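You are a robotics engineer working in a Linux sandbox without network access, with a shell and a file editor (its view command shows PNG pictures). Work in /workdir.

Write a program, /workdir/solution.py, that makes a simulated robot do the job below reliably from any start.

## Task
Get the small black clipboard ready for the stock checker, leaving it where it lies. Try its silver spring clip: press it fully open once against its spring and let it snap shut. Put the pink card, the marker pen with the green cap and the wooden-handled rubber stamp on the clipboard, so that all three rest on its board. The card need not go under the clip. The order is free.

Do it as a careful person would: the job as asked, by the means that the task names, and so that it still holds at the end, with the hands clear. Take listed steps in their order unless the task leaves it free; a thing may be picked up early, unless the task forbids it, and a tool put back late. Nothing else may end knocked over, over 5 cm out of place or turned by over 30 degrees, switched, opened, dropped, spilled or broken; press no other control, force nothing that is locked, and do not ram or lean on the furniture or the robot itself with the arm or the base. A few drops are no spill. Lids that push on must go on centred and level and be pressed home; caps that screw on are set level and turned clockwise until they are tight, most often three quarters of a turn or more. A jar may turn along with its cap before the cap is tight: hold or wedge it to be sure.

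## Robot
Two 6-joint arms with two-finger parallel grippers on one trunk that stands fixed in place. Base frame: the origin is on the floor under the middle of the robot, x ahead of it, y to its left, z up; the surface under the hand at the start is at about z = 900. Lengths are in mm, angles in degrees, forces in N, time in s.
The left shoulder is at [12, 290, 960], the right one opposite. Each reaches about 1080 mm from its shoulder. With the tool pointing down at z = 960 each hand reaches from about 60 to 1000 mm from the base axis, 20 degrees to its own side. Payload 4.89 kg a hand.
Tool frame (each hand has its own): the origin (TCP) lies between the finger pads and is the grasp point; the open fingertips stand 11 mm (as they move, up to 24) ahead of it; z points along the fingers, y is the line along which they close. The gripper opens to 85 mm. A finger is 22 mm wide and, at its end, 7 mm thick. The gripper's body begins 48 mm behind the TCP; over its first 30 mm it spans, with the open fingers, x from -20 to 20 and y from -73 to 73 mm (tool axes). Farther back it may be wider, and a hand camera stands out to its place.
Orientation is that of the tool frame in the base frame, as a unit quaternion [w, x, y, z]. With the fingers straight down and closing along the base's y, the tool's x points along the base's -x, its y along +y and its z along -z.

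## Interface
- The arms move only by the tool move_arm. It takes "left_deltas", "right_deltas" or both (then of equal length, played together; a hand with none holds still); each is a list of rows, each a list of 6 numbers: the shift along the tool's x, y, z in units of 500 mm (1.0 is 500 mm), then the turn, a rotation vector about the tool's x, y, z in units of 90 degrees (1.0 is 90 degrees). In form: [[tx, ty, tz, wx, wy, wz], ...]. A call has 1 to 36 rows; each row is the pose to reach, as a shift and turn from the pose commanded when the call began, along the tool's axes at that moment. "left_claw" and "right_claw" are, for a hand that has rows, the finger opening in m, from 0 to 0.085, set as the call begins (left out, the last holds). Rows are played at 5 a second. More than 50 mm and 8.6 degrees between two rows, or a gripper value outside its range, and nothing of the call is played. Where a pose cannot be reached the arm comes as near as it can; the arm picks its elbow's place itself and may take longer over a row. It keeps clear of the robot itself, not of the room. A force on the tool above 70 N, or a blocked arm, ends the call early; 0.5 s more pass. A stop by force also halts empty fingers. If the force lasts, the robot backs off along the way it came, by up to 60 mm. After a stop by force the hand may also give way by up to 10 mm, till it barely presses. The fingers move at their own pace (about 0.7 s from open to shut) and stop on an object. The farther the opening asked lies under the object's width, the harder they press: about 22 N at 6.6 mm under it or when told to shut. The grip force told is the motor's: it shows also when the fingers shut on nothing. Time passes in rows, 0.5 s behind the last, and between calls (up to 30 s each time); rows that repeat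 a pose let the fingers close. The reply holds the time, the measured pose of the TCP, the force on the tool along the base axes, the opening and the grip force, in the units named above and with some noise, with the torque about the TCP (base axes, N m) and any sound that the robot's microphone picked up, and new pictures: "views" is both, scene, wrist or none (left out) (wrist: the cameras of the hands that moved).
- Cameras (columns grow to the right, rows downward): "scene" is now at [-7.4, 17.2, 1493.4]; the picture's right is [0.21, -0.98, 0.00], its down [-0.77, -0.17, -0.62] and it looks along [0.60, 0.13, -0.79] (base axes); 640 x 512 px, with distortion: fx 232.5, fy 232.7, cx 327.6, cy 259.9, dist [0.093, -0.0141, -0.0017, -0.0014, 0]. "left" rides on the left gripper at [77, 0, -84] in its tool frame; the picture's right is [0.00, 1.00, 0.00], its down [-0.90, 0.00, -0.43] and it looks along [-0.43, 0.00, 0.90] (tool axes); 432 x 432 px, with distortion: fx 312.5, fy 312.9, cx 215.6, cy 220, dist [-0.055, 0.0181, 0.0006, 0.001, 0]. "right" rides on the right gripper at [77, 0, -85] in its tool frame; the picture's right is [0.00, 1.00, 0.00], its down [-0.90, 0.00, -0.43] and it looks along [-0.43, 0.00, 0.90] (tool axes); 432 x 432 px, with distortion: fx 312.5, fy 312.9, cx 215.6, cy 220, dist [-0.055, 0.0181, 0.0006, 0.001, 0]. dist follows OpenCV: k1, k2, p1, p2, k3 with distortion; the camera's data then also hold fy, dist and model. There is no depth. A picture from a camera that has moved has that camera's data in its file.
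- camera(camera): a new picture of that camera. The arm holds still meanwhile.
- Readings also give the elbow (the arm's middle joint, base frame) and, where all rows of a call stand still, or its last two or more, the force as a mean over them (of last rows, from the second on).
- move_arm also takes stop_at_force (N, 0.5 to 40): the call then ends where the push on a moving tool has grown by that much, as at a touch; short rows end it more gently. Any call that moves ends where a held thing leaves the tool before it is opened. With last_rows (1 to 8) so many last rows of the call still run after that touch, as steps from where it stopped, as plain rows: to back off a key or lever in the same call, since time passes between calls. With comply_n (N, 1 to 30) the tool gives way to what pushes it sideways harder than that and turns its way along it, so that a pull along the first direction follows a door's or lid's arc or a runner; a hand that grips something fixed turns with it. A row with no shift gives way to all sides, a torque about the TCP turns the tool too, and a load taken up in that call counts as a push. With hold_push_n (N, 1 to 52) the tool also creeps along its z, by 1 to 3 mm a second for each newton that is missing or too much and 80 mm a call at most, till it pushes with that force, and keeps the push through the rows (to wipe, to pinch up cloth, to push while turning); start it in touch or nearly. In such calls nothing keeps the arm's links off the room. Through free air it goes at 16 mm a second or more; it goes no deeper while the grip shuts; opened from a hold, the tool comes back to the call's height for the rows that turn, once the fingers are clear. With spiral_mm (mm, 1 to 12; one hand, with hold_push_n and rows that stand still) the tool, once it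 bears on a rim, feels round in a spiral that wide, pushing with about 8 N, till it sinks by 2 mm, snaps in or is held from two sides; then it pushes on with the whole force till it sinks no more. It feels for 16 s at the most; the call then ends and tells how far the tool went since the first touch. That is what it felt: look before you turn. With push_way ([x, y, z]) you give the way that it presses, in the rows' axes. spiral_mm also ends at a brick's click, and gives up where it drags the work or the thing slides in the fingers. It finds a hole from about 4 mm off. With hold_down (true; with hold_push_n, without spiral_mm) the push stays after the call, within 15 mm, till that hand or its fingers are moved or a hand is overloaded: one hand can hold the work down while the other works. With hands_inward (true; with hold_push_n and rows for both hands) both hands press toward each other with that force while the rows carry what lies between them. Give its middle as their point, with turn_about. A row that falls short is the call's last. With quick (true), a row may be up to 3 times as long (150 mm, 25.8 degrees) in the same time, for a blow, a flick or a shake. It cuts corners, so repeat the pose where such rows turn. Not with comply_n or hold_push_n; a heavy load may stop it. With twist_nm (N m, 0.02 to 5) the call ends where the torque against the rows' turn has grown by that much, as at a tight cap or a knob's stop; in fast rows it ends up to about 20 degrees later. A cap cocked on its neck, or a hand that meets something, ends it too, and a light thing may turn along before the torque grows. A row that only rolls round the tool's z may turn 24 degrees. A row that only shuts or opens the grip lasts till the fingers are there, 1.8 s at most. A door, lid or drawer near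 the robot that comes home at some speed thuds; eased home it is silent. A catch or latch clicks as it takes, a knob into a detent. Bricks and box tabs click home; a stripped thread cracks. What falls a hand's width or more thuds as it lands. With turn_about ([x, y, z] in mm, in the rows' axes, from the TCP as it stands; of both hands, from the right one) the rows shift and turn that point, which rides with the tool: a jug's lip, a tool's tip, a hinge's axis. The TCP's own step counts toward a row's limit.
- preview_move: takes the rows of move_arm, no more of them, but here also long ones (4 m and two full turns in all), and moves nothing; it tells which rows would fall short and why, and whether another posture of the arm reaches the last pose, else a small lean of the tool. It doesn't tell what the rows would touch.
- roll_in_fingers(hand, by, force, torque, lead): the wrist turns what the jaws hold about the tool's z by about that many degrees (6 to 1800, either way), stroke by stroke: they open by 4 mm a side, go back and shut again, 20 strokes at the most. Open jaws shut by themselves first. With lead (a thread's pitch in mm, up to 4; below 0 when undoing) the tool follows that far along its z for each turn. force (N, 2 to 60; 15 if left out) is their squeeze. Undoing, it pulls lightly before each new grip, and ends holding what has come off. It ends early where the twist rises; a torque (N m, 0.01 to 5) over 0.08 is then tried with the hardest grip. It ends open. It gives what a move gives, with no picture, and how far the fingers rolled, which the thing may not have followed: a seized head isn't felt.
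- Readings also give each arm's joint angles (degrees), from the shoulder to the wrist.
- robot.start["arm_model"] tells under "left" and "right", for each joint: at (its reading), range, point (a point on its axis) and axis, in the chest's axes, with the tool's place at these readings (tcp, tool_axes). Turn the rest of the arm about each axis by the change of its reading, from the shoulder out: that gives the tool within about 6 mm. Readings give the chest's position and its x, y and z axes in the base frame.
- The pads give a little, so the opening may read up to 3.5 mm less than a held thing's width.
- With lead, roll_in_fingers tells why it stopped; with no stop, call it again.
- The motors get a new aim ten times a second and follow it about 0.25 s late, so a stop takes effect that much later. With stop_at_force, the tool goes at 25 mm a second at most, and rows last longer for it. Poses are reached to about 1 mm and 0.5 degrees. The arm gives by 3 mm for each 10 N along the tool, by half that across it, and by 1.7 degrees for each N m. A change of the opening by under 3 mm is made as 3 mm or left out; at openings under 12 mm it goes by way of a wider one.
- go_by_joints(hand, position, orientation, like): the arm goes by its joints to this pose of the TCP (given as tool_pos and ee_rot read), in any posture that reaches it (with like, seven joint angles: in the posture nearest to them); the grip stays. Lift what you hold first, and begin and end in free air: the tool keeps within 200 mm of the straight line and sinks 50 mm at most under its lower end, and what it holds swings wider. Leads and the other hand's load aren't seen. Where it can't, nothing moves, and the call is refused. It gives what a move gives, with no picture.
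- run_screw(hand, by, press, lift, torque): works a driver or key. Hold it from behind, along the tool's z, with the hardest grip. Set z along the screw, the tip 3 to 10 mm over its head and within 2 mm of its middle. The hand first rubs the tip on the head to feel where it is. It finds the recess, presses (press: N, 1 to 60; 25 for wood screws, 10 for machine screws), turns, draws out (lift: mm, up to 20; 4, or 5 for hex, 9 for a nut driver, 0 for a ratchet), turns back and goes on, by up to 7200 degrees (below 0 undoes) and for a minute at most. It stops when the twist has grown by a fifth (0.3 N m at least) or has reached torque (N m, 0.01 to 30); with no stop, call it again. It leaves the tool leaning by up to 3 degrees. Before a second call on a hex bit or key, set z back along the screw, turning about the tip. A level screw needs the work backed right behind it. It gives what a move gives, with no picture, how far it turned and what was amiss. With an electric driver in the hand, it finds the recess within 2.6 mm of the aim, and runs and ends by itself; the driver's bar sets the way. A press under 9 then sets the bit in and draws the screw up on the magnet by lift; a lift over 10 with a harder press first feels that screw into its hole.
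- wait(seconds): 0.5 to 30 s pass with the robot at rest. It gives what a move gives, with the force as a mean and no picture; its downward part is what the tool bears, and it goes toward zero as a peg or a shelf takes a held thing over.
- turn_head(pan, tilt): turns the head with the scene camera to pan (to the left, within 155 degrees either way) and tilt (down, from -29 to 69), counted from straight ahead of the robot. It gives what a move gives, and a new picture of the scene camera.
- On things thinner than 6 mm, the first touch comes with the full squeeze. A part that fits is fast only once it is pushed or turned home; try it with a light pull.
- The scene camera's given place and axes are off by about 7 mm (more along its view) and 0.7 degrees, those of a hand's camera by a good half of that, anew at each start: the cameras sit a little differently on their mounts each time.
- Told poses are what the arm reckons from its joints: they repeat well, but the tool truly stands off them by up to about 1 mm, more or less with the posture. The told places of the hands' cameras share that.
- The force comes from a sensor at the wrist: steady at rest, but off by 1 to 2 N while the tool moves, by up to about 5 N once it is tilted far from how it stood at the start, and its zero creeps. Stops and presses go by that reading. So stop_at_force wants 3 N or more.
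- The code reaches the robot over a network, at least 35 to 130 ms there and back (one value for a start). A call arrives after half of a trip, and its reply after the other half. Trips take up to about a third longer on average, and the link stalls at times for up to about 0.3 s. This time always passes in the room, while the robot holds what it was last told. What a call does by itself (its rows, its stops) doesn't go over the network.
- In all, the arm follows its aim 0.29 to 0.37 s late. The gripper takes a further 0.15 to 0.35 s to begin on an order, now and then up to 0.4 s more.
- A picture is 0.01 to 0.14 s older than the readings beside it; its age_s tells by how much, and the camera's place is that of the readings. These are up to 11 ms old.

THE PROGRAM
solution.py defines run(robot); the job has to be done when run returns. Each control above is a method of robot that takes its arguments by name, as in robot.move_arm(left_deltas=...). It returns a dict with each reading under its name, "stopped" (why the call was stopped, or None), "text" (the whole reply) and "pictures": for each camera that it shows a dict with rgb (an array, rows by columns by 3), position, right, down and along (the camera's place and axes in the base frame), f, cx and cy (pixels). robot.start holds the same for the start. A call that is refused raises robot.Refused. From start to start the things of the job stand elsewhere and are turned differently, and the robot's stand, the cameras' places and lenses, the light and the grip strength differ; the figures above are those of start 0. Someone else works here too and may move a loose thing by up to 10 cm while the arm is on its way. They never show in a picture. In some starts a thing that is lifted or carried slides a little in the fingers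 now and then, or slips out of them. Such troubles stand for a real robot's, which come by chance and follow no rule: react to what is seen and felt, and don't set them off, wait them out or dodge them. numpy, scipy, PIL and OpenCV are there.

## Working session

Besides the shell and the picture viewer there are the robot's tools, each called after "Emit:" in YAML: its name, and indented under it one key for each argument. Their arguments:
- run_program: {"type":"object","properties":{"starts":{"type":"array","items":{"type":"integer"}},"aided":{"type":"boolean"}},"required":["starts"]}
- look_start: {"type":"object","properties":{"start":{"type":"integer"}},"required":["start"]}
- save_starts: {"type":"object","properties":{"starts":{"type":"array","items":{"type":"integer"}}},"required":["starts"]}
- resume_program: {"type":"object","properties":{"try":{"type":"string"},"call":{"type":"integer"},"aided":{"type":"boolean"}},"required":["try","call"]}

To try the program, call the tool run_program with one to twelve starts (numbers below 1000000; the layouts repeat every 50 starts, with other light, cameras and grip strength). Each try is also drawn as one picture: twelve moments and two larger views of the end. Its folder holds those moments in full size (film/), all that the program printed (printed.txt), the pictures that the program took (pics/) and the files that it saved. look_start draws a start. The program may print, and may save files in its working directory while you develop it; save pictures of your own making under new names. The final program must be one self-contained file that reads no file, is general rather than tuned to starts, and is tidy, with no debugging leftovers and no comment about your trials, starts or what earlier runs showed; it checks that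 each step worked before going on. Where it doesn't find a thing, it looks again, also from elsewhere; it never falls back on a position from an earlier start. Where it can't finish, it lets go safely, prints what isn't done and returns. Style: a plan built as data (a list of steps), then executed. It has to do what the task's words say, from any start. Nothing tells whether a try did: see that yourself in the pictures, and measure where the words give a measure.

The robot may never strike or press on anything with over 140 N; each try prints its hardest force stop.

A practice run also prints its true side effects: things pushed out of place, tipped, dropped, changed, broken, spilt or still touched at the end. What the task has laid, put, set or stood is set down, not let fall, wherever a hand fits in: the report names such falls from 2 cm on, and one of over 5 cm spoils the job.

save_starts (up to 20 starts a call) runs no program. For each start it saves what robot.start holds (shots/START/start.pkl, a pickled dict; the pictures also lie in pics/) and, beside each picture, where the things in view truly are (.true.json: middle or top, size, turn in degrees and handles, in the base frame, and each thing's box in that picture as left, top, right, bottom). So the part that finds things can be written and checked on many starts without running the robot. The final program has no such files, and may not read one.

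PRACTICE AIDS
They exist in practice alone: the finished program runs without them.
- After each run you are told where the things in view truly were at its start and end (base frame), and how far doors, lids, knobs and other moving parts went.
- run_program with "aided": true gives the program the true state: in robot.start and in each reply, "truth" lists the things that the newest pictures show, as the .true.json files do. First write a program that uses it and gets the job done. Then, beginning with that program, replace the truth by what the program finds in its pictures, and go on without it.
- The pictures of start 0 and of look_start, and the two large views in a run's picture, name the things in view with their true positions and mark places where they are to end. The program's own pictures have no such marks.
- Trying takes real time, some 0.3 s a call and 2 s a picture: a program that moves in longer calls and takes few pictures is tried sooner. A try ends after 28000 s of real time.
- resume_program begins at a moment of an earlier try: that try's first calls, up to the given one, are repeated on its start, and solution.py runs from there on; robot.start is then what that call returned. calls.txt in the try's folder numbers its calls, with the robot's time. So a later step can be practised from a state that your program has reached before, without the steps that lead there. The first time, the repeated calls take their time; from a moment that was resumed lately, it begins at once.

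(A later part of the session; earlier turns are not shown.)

Emit:
run_program:
  starts: [55,57,63,68,59,20,22,24]
  aided: true

```text
start 55: the program ran to its end; ended at 489 s after 252 calls; force stops 0; side effects: none; picture: runs/036_start55/film.png
truly, at the start (base frame, mm): small clipboard clip middle [909.0, -191.0, 920.0], turned to -0.0 degrees (shut 0.0, open 25.0); index card middle [642.0, -119.0, 901.0], turned 113.0 degrees; small clipboard middle [835.0, -175.0, 909.0], turned -102.0 degrees; marker pen middle [680.0, 327.0, 908.0], turned 0.0 degrees; rubber stamp middle [739.0, 452.0, 939.0], turned -4.0 degrees; marker cap middle [680.0, 272.0, 910.0], turned 0.0 degrees; sachet middle [614.0, 186.0, 908.0]; label roll middle [738.0, 110.0, 937.0], turned -80.0 degrees; sachet middle [644.0, 76.0, 908.0]; white label roll middle [793.0, -319.0, 958.0], turned -90.0 degrees; white label roll middle [757.0, -403.0, 958.0], turned -90.0 degrees; low open carton middle [780.0, -362.0, 952.0], turned -107.0 degrees; label roll middle [828.0, 55.0, 929.0], turned -20.0 degrees; label roll middle [815.0, -55.0, 929.0], turned -70.0 degrees; handwritten note middle [605.0, -565.0, 900.0], its own corners [[570.0, -491.0, 901.0], [542.0, -618.0, 900.0], [640.0, -639.0, 900.0], [667.0, -512.0, 900.0]], 100% lying open; wad of clear bags middle [940.0, 53.0, 963.0]
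truly, at the end (base frame, mm): small clipboard clip middle [907.0, -191.0, 920.0], turned to -0.0 degrees (shut 0.0, open 25.0); index card middle [777.0, -181.0, 913.0], turned 168.0 degrees; small clipboard middle [834.0, -175.0, 909.0], turned -102.0 degrees; marker pen middle [820.0, -138.0, 920.0], turned -102.0 degrees; rubber stamp middle [858.0, -200.0, 951.0], turned -97.0 degrees; handwritten note middle [605.0, -565.0, 900.0], its own corners [[570.0, -491.0, 901.0], [542.0, -618.0, 900.0], [640.0, -639.0, 900.0], [667.0, -512.0, 900.0]], 100% lying open; white label roll middle [757.0, -403.0, 958.0], turned -90.0 degrees; marker cap middle [552.0, 800.0, 910.0], turned -90.0 degrees; sachet middle [614.0, 186.0, 908.0]
truly, parts that move: small clipboard clip turns from 0 (shut) to 25 (open) degrees: -0 at the start, -0 to 25 on the way, -0 at the end; tape gun pressure roller turns from 0 (shut) to 360 (open) degrees: -0 at the start, -0 to -0 on the way, -0 at the end
bring the stamp over: it slipped out of the fingers
put the stamp on the board: TEST dropped R 0.25
The clipboard is ready.

start 57: the program ran to its end; ended at 581 s after 298 calls; force stops 0; side effects: none; picture: runs/036_start57/film.png
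truly, at the start (base frame, mm): small clipboard clip middle [859.0, -191.0, 920.0], turned to -0.0 degrees (shut 0.0, open 25.0); index card middle [496.0, -36.0, 901.0], turned -18.0 degrees; small clipboard middle [785.0, -175.0, 909.0], turned -102.0 degrees; marker pen middle [630.0, 327.0, 908.0], turned 0.0 degrees; rubber stamp middle [784.0, 387.0, 939.0], turned 131.0 degrees; white label roll middle [743.0, -319.0, 958.0], turned -90.0 degrees; sachet middle [564.0, 186.0, 908.0]; marker cap middle [630.0, 272.0, 910.0], turned 0.0 degrees; white label roll middle [707.0, -403.0, 958.0], turned -90.0 degrees; low open carton middle [730.0, -362.0, 952.0], turned -107.0 degrees; label roll middle [688.0, 110.0, 937.0], turned -80.0 degrees; sachet middle [594.0, 76.0, 908.0]; label roll middle [765.0, -55.0, 929.0], turned -70.0 degrees; handwritten note middle [555.0, -565.0, 900.0], its own corners [[520.0, -491.0, 901.0], [492.0, -618.0, 900.0], [590.0, -639.0, 900.0], [617.0, -512.0, 900.0]], 100% lying open; label roll middle [778.0, 55.0, 929.0], turned -20.0 degrees
truly, at the end (base frame, mm): small clipboard clip middle [859.0, -191.0, 920.0], turned to -0.0 degrees (shut 0.0, open 25.0); index card middle [747.0, -187.0, 918.0], turned -12.0 degrees; small clipboard middle [785.0, -175.0, 909.0], turned -102.0 degrees; marker pen middle [769.0, -142.0, 921.0], turned -101.0 degrees; rubber stamp middle [812.0, -201.0, 952.0], turned 78.0 degrees; handwritten note middle [555.0, -565.0, 900.0], its own corners [[520.0, -491.0, 901.0], [492.0, -618.0, 900.0], [590.0, -639.0, 900.0], [617.0, -512.0, 900.0]], 100% lying open; white label roll middle [707.0, -403.0, 958.0], turned -90.0 degrees; marker cap middle [502.0, 800.0, 910.0], turned -90.0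 degrees; low open carton middle [730.0, -362.0, 952.0], turned -107.0 degrees; sachet middle [564.0, 186.0, 908.0]; white label roll middle [743.0, -319.0, 958.0], turned -90.0 degrees; marker pen middle [557.0, 800.0, 908.0], turned -90.0 degrees
truly, parts that move: small clipboard clip turns from 0 (shut) to 25 (open) degrees: -0 at the start, -0 to 25 on the way, -0 at the end; tape gun pressure roller turns from 0 (shut) to 360 (open) degrees: -0 at the start, -0 to -0 on the way, -0 at the end
bring the stamp over: TEST dropped L 0.15
put the marker on the board: it slipped out of the fingers
put the marker on the board: it slipped out of the fingers
put the stamp on the board: TEST dropped R 0.45
put the stamp on the board: it slipped out of the fingers
The clipboard is ready.

start 63: the program ran to its end; ended at 567 s after 304 calls; force stops 0; side effects: none; picture: runs/036_start63/film.png
truly, at the start (base frame, mm): small clipboard clip middle [859.0, -291.0, 920.0], turned to -0.0 degrees (shut 0.0, open 25.0); index card middle [498.0, -299.0, 901.0], turned -97.0 degrees; small clipboard middle [785.0, -275.0, 909.0], turned -102.0 degrees; marker pen middle [630.0, 227.0, 908.0], turned 0.0 degrees; rubber stamp middle [694.0, 129.0, 939.0], turned -62.0 degrees; sachet middle [564.0, 86.0, 908.0]; sachet middle [594.0, -24.0, 908.0]; marker cap middle [630.0, 172.0, 910.0], turned 0.0 degrees; label roll middle [688.0, 10.0, 937.0], turned -80.0 degrees; white label roll middle [743.0, -419.0, 958.0], turned -90.0 degrees; white label roll middle [707.0, -503.0, 958.0], turned -90.0 degrees; low open carton middle [730.0, -462.0, 952.0], turned -107.0 degrees; label roll middle [765.0, -155.0, 929.0], turned -70.0 degrees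; label roll middle [778.0, -45.0, 929.0], turned -20.0 degrees
truly, at the end (base frame, mm): small clipboard clip middle [857.0, -290.0, 920.0], turned to -0.0 degrees (shut 0.0, open 25.0); index card middle [740.0, -284.0, 917.0], turned 168.0 degrees; small clipboard middle [784.0, -275.0, 909.0], turned -102.0 degrees; marker pen middle [769.0, -242.0, 920.0], turned -102.0 degrees; rubber stamp middle [807.0, -300.0, 952.0], turned -97.0 degrees; marker cap middle [502.0, 700.0, 910.0], turned -90.0 degrees; handwritten note middle [555.0, -665.0, 900.0], its own corners [[520.0, -591.0, 901.0], [493.0, -718.0, 900.0], [590.0, -739.0, 900.0], [617.0, -612.0, 900.0]], 100% lying open; white label roll middle [707.0, -503.0, 958.0], turned -90.0 degrees; marker pen middle [557.0, 700.0, 908.0], turned -90.0 degrees; low open carton middle [730.0, -462.0, 952.0], turned -107.0 degrees; white label roll middle [743.0, -419.0, 958.0], turned -90.0 degrees
truly, parts that move: small clipboard clip turns from 0 (shut) to 25 (open) degrees: -0 at the start, -0 to 25 on the way, -0 at the end; tape gun pressure roller turns from 0 (shut) to 360 (open) degrees: -0 at the start, -0 to -0 on the way, -0 at the end
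lay the card on the board: the card is no longer where it was
bring the stamp over: TEST dropped L 0.8
put the stamp on the board: TEST dropped R 0.6
put the stamp on the board: the stamp is not in its place on the board
The clipboard is ready.

start 68: the program ran to its end; ended at 2407 s after 1837 calls; force stops 0; side effects: stamp on the floor; stamp was dropped, not set down; picture: runs/036_start68/film.png
truly, at the start (base frame, mm): small clipboard clip middle [809.0, -191.0, 920.0], turned to -0.0 degrees (shut 0.0, open 25.0); index card middle [515.0, -115.0, 901.0], turned 71.0 degrees; small clipboard middle [735.0, -175.0, 909.0], turned -102.0 degrees; marker pen middle [580.0, 327.0, 908.0], turned 0.0 degrees; rubber stamp middle [690.0, 298.0, 939.0], turned 15.0 degrees; white label roll middle [693.0, -319.0, 958.0], turned -90.0 degrees; white label roll middle [657.0, -403.0, 958.0], turned -90.0 degrees; low open carton middle [680.0, -362.0, 952.0], turned -107.0 degrees; marker cap middle [580.0, 272.0, 910.0], turned 0.0 degrees; sachet middle [514.0, 186.0, 908.0]; label roll middle [715.0, -55.0, 929.0], turned -70.0 degrees; label roll middle [638.0, 110.0, 937.0], turned -80.0 degrees; sachet middle [544.0, 76.0, 908.0]; label roll middle [728.0, 55.0, 929.0], turned -20.0 degrees; handwritten note middle [505.0, -565.0, 900.0], its own corners [[470.0, -491.0, 901.0], [442.0, -618.0, 900.0], [540.0, -639.0, 900.0], [567.0, -512.0, 900.0]], 100% lying open; wad of clear bags middle [840.0, 53.0, 963.0]
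truly, at the end (base frame, mm): small clipboard clip middle [807.0, -191.0, 920.0], turned to -0.0 degrees (shut 0.0, open 25.0); index card middle [674.0, -181.0, 913.0], turned -12.0 degrees; small clipboard middle [733.0, -175.0, 909.0], turned -102.0 degrees; marker pen middle [719.0, -139.0, 920.0], turned -102.0 degrees; rubber stamp middle [357.0, -115.0, 16.0], turned -56.0 degrees; handwritten note middle [505.0, -565.0, 900.0], its own corners [[470.0, -491.0, 901.0], [442.0, -618.0, 900.0], [540.0, -639.0, 900.0], [567.0, -512.0, 900.0]], 100% lying open; white label roll middle [657.0, -403.0, 958.0], turned -90.0 degrees; low open carton middle [680.0, -362.0, 952.0], turned -107.0 degrees; white label roll middle [693.0, -319.0, 958.0], turned -90.0 degrees; sachet middle [512.0, 186.0, 904.0]; marker cap middle [452.0, 800.0, 910.0], turned -90.0 degrees; marker pen middle [507.0, 800.0, 908.0], turned -90.0 degrees
truly, parts that move: small clipboard clip turns from 0 (shut) to 25 (open) degrees: -0 at the start, -0 to 25 on the way, -0 at the end; tape gun pressure roller turns from 0 (shut) to 360 (open) degrees: -0 at the start, -0 to -0 on the way, -0 at the end; tape gun tape roll turns from 0 (shut) to 360 (open) degrees: 0.1 at the start, 0.1 to 0.1 on the way, 0.1 at the end; order box short right flap turns from 0 (shut) to 190 (open) degrees: 102 at the start, 102 to 102 on the way, 102 at the end
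bring the stamp over: TEST dropped L 0.35
bring the stamp over: the left arm fell short
bring the stamp over: the stamp is nowhere to be seen
bring the stamp over: the stamp is nowhere to be seen
bring the stamp over: the stamp is nowhere to be seen
bring the stamp over: the stamp is nowhere to be seen
put the stamp on the board: the stamp is nowhere to be seen
put the stamp on the board: the stamp is nowhere to be seen
put the stamp on the board: the stamp is nowhere to be seen
put the stamp on the board: the stamp is nowhere to be seen
put the stamp on the board: the stamp is nowhere to be seen
put the stamp on the board: the stamp is nowhere to be seen
check the board: the stamp is nowhere to be seen
check the board: the stamp is nowhere to be seen
check the board: the stamp is nowhere to be seen
Not done: the stamp is not on the board

start 59: the program ran to its end; ended at 534 s after 269 calls; force stops 0; side effects: none; picture: runs/036_start59/film.png
truly, at the start (base frame, mm): small clipboard clip middle [909.0, -241.0, 920.0], turned to -0.0 degrees (shut 0.0, open 25.0); index card middle [635.0, -135.0, 901.0], turned -108.0 degrees; small clipboard middle [835.0, -225.0, 909.0], turned -102.0 degrees; marker pen middle [680.0, 277.0, 908.0], turned 0.0 degrees; rubber stamp middle [1031.0, 344.0, 939.0], turned 169.0 degrees; sachet middle [614.0, 136.0, 908.0]; marker cap middle [680.0, 222.0, 910.0], turned 0.0 degrees; sachet middle [644.0, 26.0, 908.0]; label roll middle [738.0, 60.0, 937.0], turned -80.0 degrees; label roll middle [828.0, 5.0, 929.0], turned -20.0 degrees; handwritten note middle [605.0, -615.0, 900.0], its own corners [[570.0, -541.0, 901.0], [543.0, -668.0, 900.0], [640.0, -689.0, 900.0], [667.0, -562.0, 900.0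]], 100% lying open; label roll middle [815.0, -105.0, 929.0], turned -70.0 degrees
truly, at the end (base frame, mm): small clipboard clip middle [908.0, -240.0, 920.0], turned to -0.0 degrees (shut 0.0, open 25.0); index card middle [779.0, -232.0, 913.0], turned 167.0 degrees; small clipboard middle [834.0, -225.0, 909.0], turned -102.0 degrees; marker pen middle [820.0, -188.0, 920.0], turned -102.0 degrees; rubber stamp middle [858.0, -251.0, 951.0], turned 78.0 degrees; handwritten note middle [605.0, -615.0, 900.0], its own corners [[570.0, -541.0, 901.0], [543.0, -668.0, 900.0], [640.0, -689.0, 900.0], [667.0, -562.0, 900.0]], 100% lying open; marker cap middle [552.0, 750.0, 910.0], turned -90.0 degrees; white label roll middle [757.0, -453.0, 958.0], turned -90.0 degrees; marker pen middle [607.0, 750.0, 908.0], turned -90.0 degrees; low open carton middle [780.0, -412.0, 952.0], turned -107.0 degrees
truly, parts that move: small clipboard clip turns from 0 (shut) to 25 (open) degrees: -0 at the start, -0 to 25 on the way, -0 at the end; tape gun pressure roller turns from 0 (shut) to 360 (open) degrees: -0 at the start, -0 to -0 on the way, -0 at the end; tape gun tape roll turns from 0 (shut) to 360 (open) degrees: 0.1 at the start, 0.1 to 0.1 on the way, 0.1 at the end
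bring the stamp over: TEST dropped L 0.1
put the stamp on the board: TEST dropped R 0.35
The clipboard is ready.

start 20: the program ran to its end; ended at 706 s after 358 calls; force stops 0; side effects: none; picture: runs/036_start20/film.png
truly, at the start (base frame, mm): small clipboard clip middle [809.0, -191.0, 920.0], turned to -0.0 degrees (shut 0.0, open 25.0); index card middle [425.0, -17.0, 901.0], turned -87.0 degrees; small clipboard middle [735.0, -175.0, 909.0], turned -102.0 degrees; marker pen middle [580.0, 327.0, 908.0], turned 0.0 degrees; rubber stamp middle [670.0, 359.0, 939.0], turned -134.0 degrees; sachet middle [514.0, 186.0, 908.0]; marker cap middle [580.0, 272.0, 910.0], turned 0.0 degrees; label roll middle [638.0, 110.0, 937.0], turned -80.0 degrees; sachet middle [544.0, 76.0, 908.0]; white label roll middle [693.0, -319.0, 958.0], turned -90.0 degrees; label roll middle [715.0, -55.0, 929.0], turned -70.0 degrees; low open carton middle [680.0, -362.0, 952.0], turned -107.0 degrees; white label roll middle [657.0, -403.0, 958.0], turned -90.0 degrees; label roll middle [728.0, 55.0, 929.0], turned -20.0 degrees; wad of clear bags middle [840.0, 53.0, 963.0]
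truly, at the end (base frame, mm): small clipboard clip middle [807.0, -191.0, 920.0], turned to -0.0 degrees (shut 0.0, open 25.0); index card middle [639.0, -175.0, 913.0], turned 169.0 degrees; small clipboard middle [734.0, -175.0, 909.0], turned -102.0 degrees; marker pen middle [718.0, -142.0, 920.0], turned -102.0 degrees; rubber stamp middle [756.0, -198.0, 951.0], turned -100.0 degrees; handwritten note middle [505.0, -565.0, 900.0], its own corners [[470.0, -491.0, 901.0], [443.0, -618.0, 900.0], [540.0, -639.0, 900.0], [567.0, -512.0, 900.0]], 100% lying open; white label roll middle [657.0, -403.0, 958.0], turned -90.0 degrees; low open carton middle [680.0, -362.0, 952.0], turned -107.0 degrees; white label roll middle [693.0, -319.0, 958.0], turned -90.0 degrees; sachet middle [514.0, 186.0, 908.0]; marker pen middle [507.0, 800.0, 908.0], turned -90.0 degrees
truly, parts that move: small clipboard clip turns from 0 (shut) to 25 (open) degrees: -0 at the start, -0 to 25 on the way, -0 at the end; tape gun pressure roller turns from 0 (shut) to 360 (open) degrees: -0 at the start, -0 to -0 on the way, -0 at the end
bring the stamp over: TEST dropped L 0.65
put the stamp on the board: TEST dropped R 0.7
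put the stamp on the board: it slipped out of the fingers
put the stamp on the board: it slipped out of the fingers
The clipboard is ready.

start 22: the program ran to its end; ended at 623 s after 310 calls; force stops 0; side effects: none; picture: runs/036_start22/film.png
truly, at the start (base frame, mm): small clipboard clip middle [809.0, -241.0, 920.0], turned to -0.0 degrees (shut 0.0, open 25.0); index card middle [525.0, -185.0, 901.0], turned -88.0 degrees; small clipboard middle [735.0, -225.0, 909.0], turned -102.0 degrees; marker pen middle [580.0, 277.0, 908.0], turned 0.0 degrees; rubber stamp middle [699.0, 453.0, 939.0], turned -42.0 degrees; marker cap middle [580.0, 222.0, 910.0], turned 0.0 degrees; sachet middle [514.0, 136.0, 908.0]; label roll middle [638.0, 60.0, 937.0], turned -80.0 degrees; sachet middle [544.0, 26.0, 908.0]; white label roll middle [693.0, -369.0, 958.0], turned -90.0 degrees; label roll middle [715.0, -105.0, 929.0], turned -70.0 degrees; low open carton middle [680.0, -412.0, 952.0], turned -107.0 degrees; label roll middle [728.0, 5.0, 929.0], turned -20.0 degrees; white label roll middle [657.0, -453.0, 958.0], turned -90.0 degrees; wad of clear bags middle [840.0, 3.0, 963.0]; handwritten note middle [505.0, -615.0, 900.0], its own corners [[469.0, -541.0, 901.0], [442.0, -668.0, 900.0], [540.0, -689.0, 900.0], [567.0, -562.0, 900.0]], 100% lying open
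truly, at the end (base frame, mm): small clipboard clip middle [807.0, -241.0, 920.0], turned to -0.0 degrees (shut 0.0, open 25.0); index card middle [674.0, -232.0, 913.0], turned -13.0 degrees; small clipboard middle [733.0, -225.0, 909.0], turned -102.0 degrees; marker pen middle [719.0, -190.0, 920.0], turned -102.0 degrees; rubber stamp middle [757.0, -252.0, 951.0], turned 77.0 degrees; handwritten note middle [505.0, -615.0, 900.0], its own corners [[469.0, -541.0, 901.0], [442.0, -668.0, 900.0], [540.0, -689.0, 900.0], [567.0, -562.0, 900.0]], 100% lying open; white label roll middle [657.0, -453.0, 958.0], turned -90.0 degrees; low open carton middle [680.0, -412.0, 952.0], turned -107.0 degrees; marker cap middle [452.0, 750.0, 910.0], turned -90.0 degrees; white label roll middle [693.0, -369.0, 958.0], turned -90.0 degrees; marker pen middle [507.0, 750.0, 908.0], turned -90.0 degrees; sachet middle [514.0, 136.0, 908.0]
truly, parts that move: small clipboard clip turns from 0 (shut) to 25 (open) degrees: -0 at the start, -0 to 25 on the way, -0 at the end; tape gun pressure roller turns from 0 (shut) to 360 (open) degrees: -0 at the start, -0 to -0 on the way, -0 at the end; tape gun tape roll turns from 0 (shut) to 360 (open) degrees: 0.1 at the start, 0.1 to 0.1 on the way, 0.1 at the end
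bring the stamp over: TEST dropped L 0.25
bring the stamp over: the left arm fell short
put the stamp on the board: TEST dropped R 0.52
The clipboard is ready.

start 24: the program ran to its end; ended at 537 s after 262 calls; force stops 0; side effects: none; picture: runs/036_start24/film.png
truly, at the start (base frame, mm): small clipboard clip middle [909.0, -241.0, 920.0], turned to -0.0 degrees (shut 0.0, open 25.0); index card middle [632.0, -160.0, 901.0], turned 84.0 degrees; small clipboard middle [835.0, -225.0, 909.0], turned -102.0 degrees; marker pen middle [680.0, 277.0, 908.0], turned 0.0 degrees; rubber stamp middle [1017.0, 356.0, 939.0], turned 180.0 degrees; sachet middle [614.0, 136.0, 908.0]; marker cap middle [680.0, 222.0, 910.0], turned 0.0 degrees; white label roll middle [793.0, -369.0, 958.0], turned -90.0 degrees; sachet middle [644.0, 26.0, 908.0]; white label roll middle [757.0, -453.0, 958.0], turned -90.0 degrees; label roll middle [738.0, 60.0, 937.0], turned -80.0 degrees; low open carton middle [780.0, -412.0, 952.0], turned -107.0 degrees; label roll middle [815.0, -105.0, 929.0], turned -70.0 degrees
truly, at the end (base frame, mm): small clipboard clip middle [907.0, -241.0, 920.0], turned to -0.0 degrees (shut 0.0, open 25.0); index card middle [774.0, -231.0, 913.0], turned -12.0 degrees; small clipboard middle [834.0, -225.0, 909.0], turned -102.0 degrees; marker pen middle [821.0, -185.0, 920.0], turned -102.0 degrees; rubber stamp middle [854.0, -249.0, 951.0], turned 84.0 degrees; handwritten note middle [605.0, -615.0, 900.0], its own corners [[569.0, -541.0, 901.0], [542.0, -668.0, 900.0], [640.0, -689.0, 900.0], [667.0, -562.0, 900.0]], 100% lying open; marker cap middle [552.0, 750.0, 910.0], turned -90.0 degrees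; white label roll middle [757.0, -453.0, 958.0], turned -90.0 degrees; marker pen middle [607.0, 750.0, 908.0], turned -90.0 degrees; low open carton middle [780.0, -412.0, 952.0], turned -107.0 degrees
truly, parts that move: small clipboard clip turns from 0 (shut) to 25 (open) degrees: -0 at the start, -0 to 25 on the way, -0 at the end; tape gun pressure roller turns from 0 (shut) to 360 (open) degrees: -0 at the start, -0 to -0 on the way, -0 at the end; tape gun tape roll turns from 0 (shut) to 360 (open) degrees: 0.1 at the start, 0.1 to 0.1 on the way, 0.1 at the end
bring the stamp over: the fingers met something on the way to the stamp
bring the stamp over: TEST dropped L 0.9
put the stamp on the board: TEST dropped R 0.18
The clipboard is ready.
```

```bash
cd /workdir && ls && ls src dev && wc -l src/* && ls -d */ | head -50
```

```text
dev
pics
runs
shots
solution.py
src
start0
view
dev:
base.py
build.sh
bycall.py
c1.py
c2.py
data.py
dev_list.py
dev_sheet.py
drop.py
drop2.py
drop3.py
ex1.py
ex2.py
ex3.py
ex4.py
ex5.py
ex6.py
fall.py
fitstamp.py
last.py
last.sh
lay.py
m1.py
mkdrop.py
mont.py
pairs.py
pick.py
pics.py
rv.py
t1.py
tail.py

src:
a_geometry.py
b_vision.py
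c_arm.py
d_job.py
   95 src/a_geometry.py
  242 src/b_vision.py
  165 src/c_arm.py
  697 src/d_job.py
 1199 total
dev/
pics/
runs/
shots/
src/
start0/
view/
```

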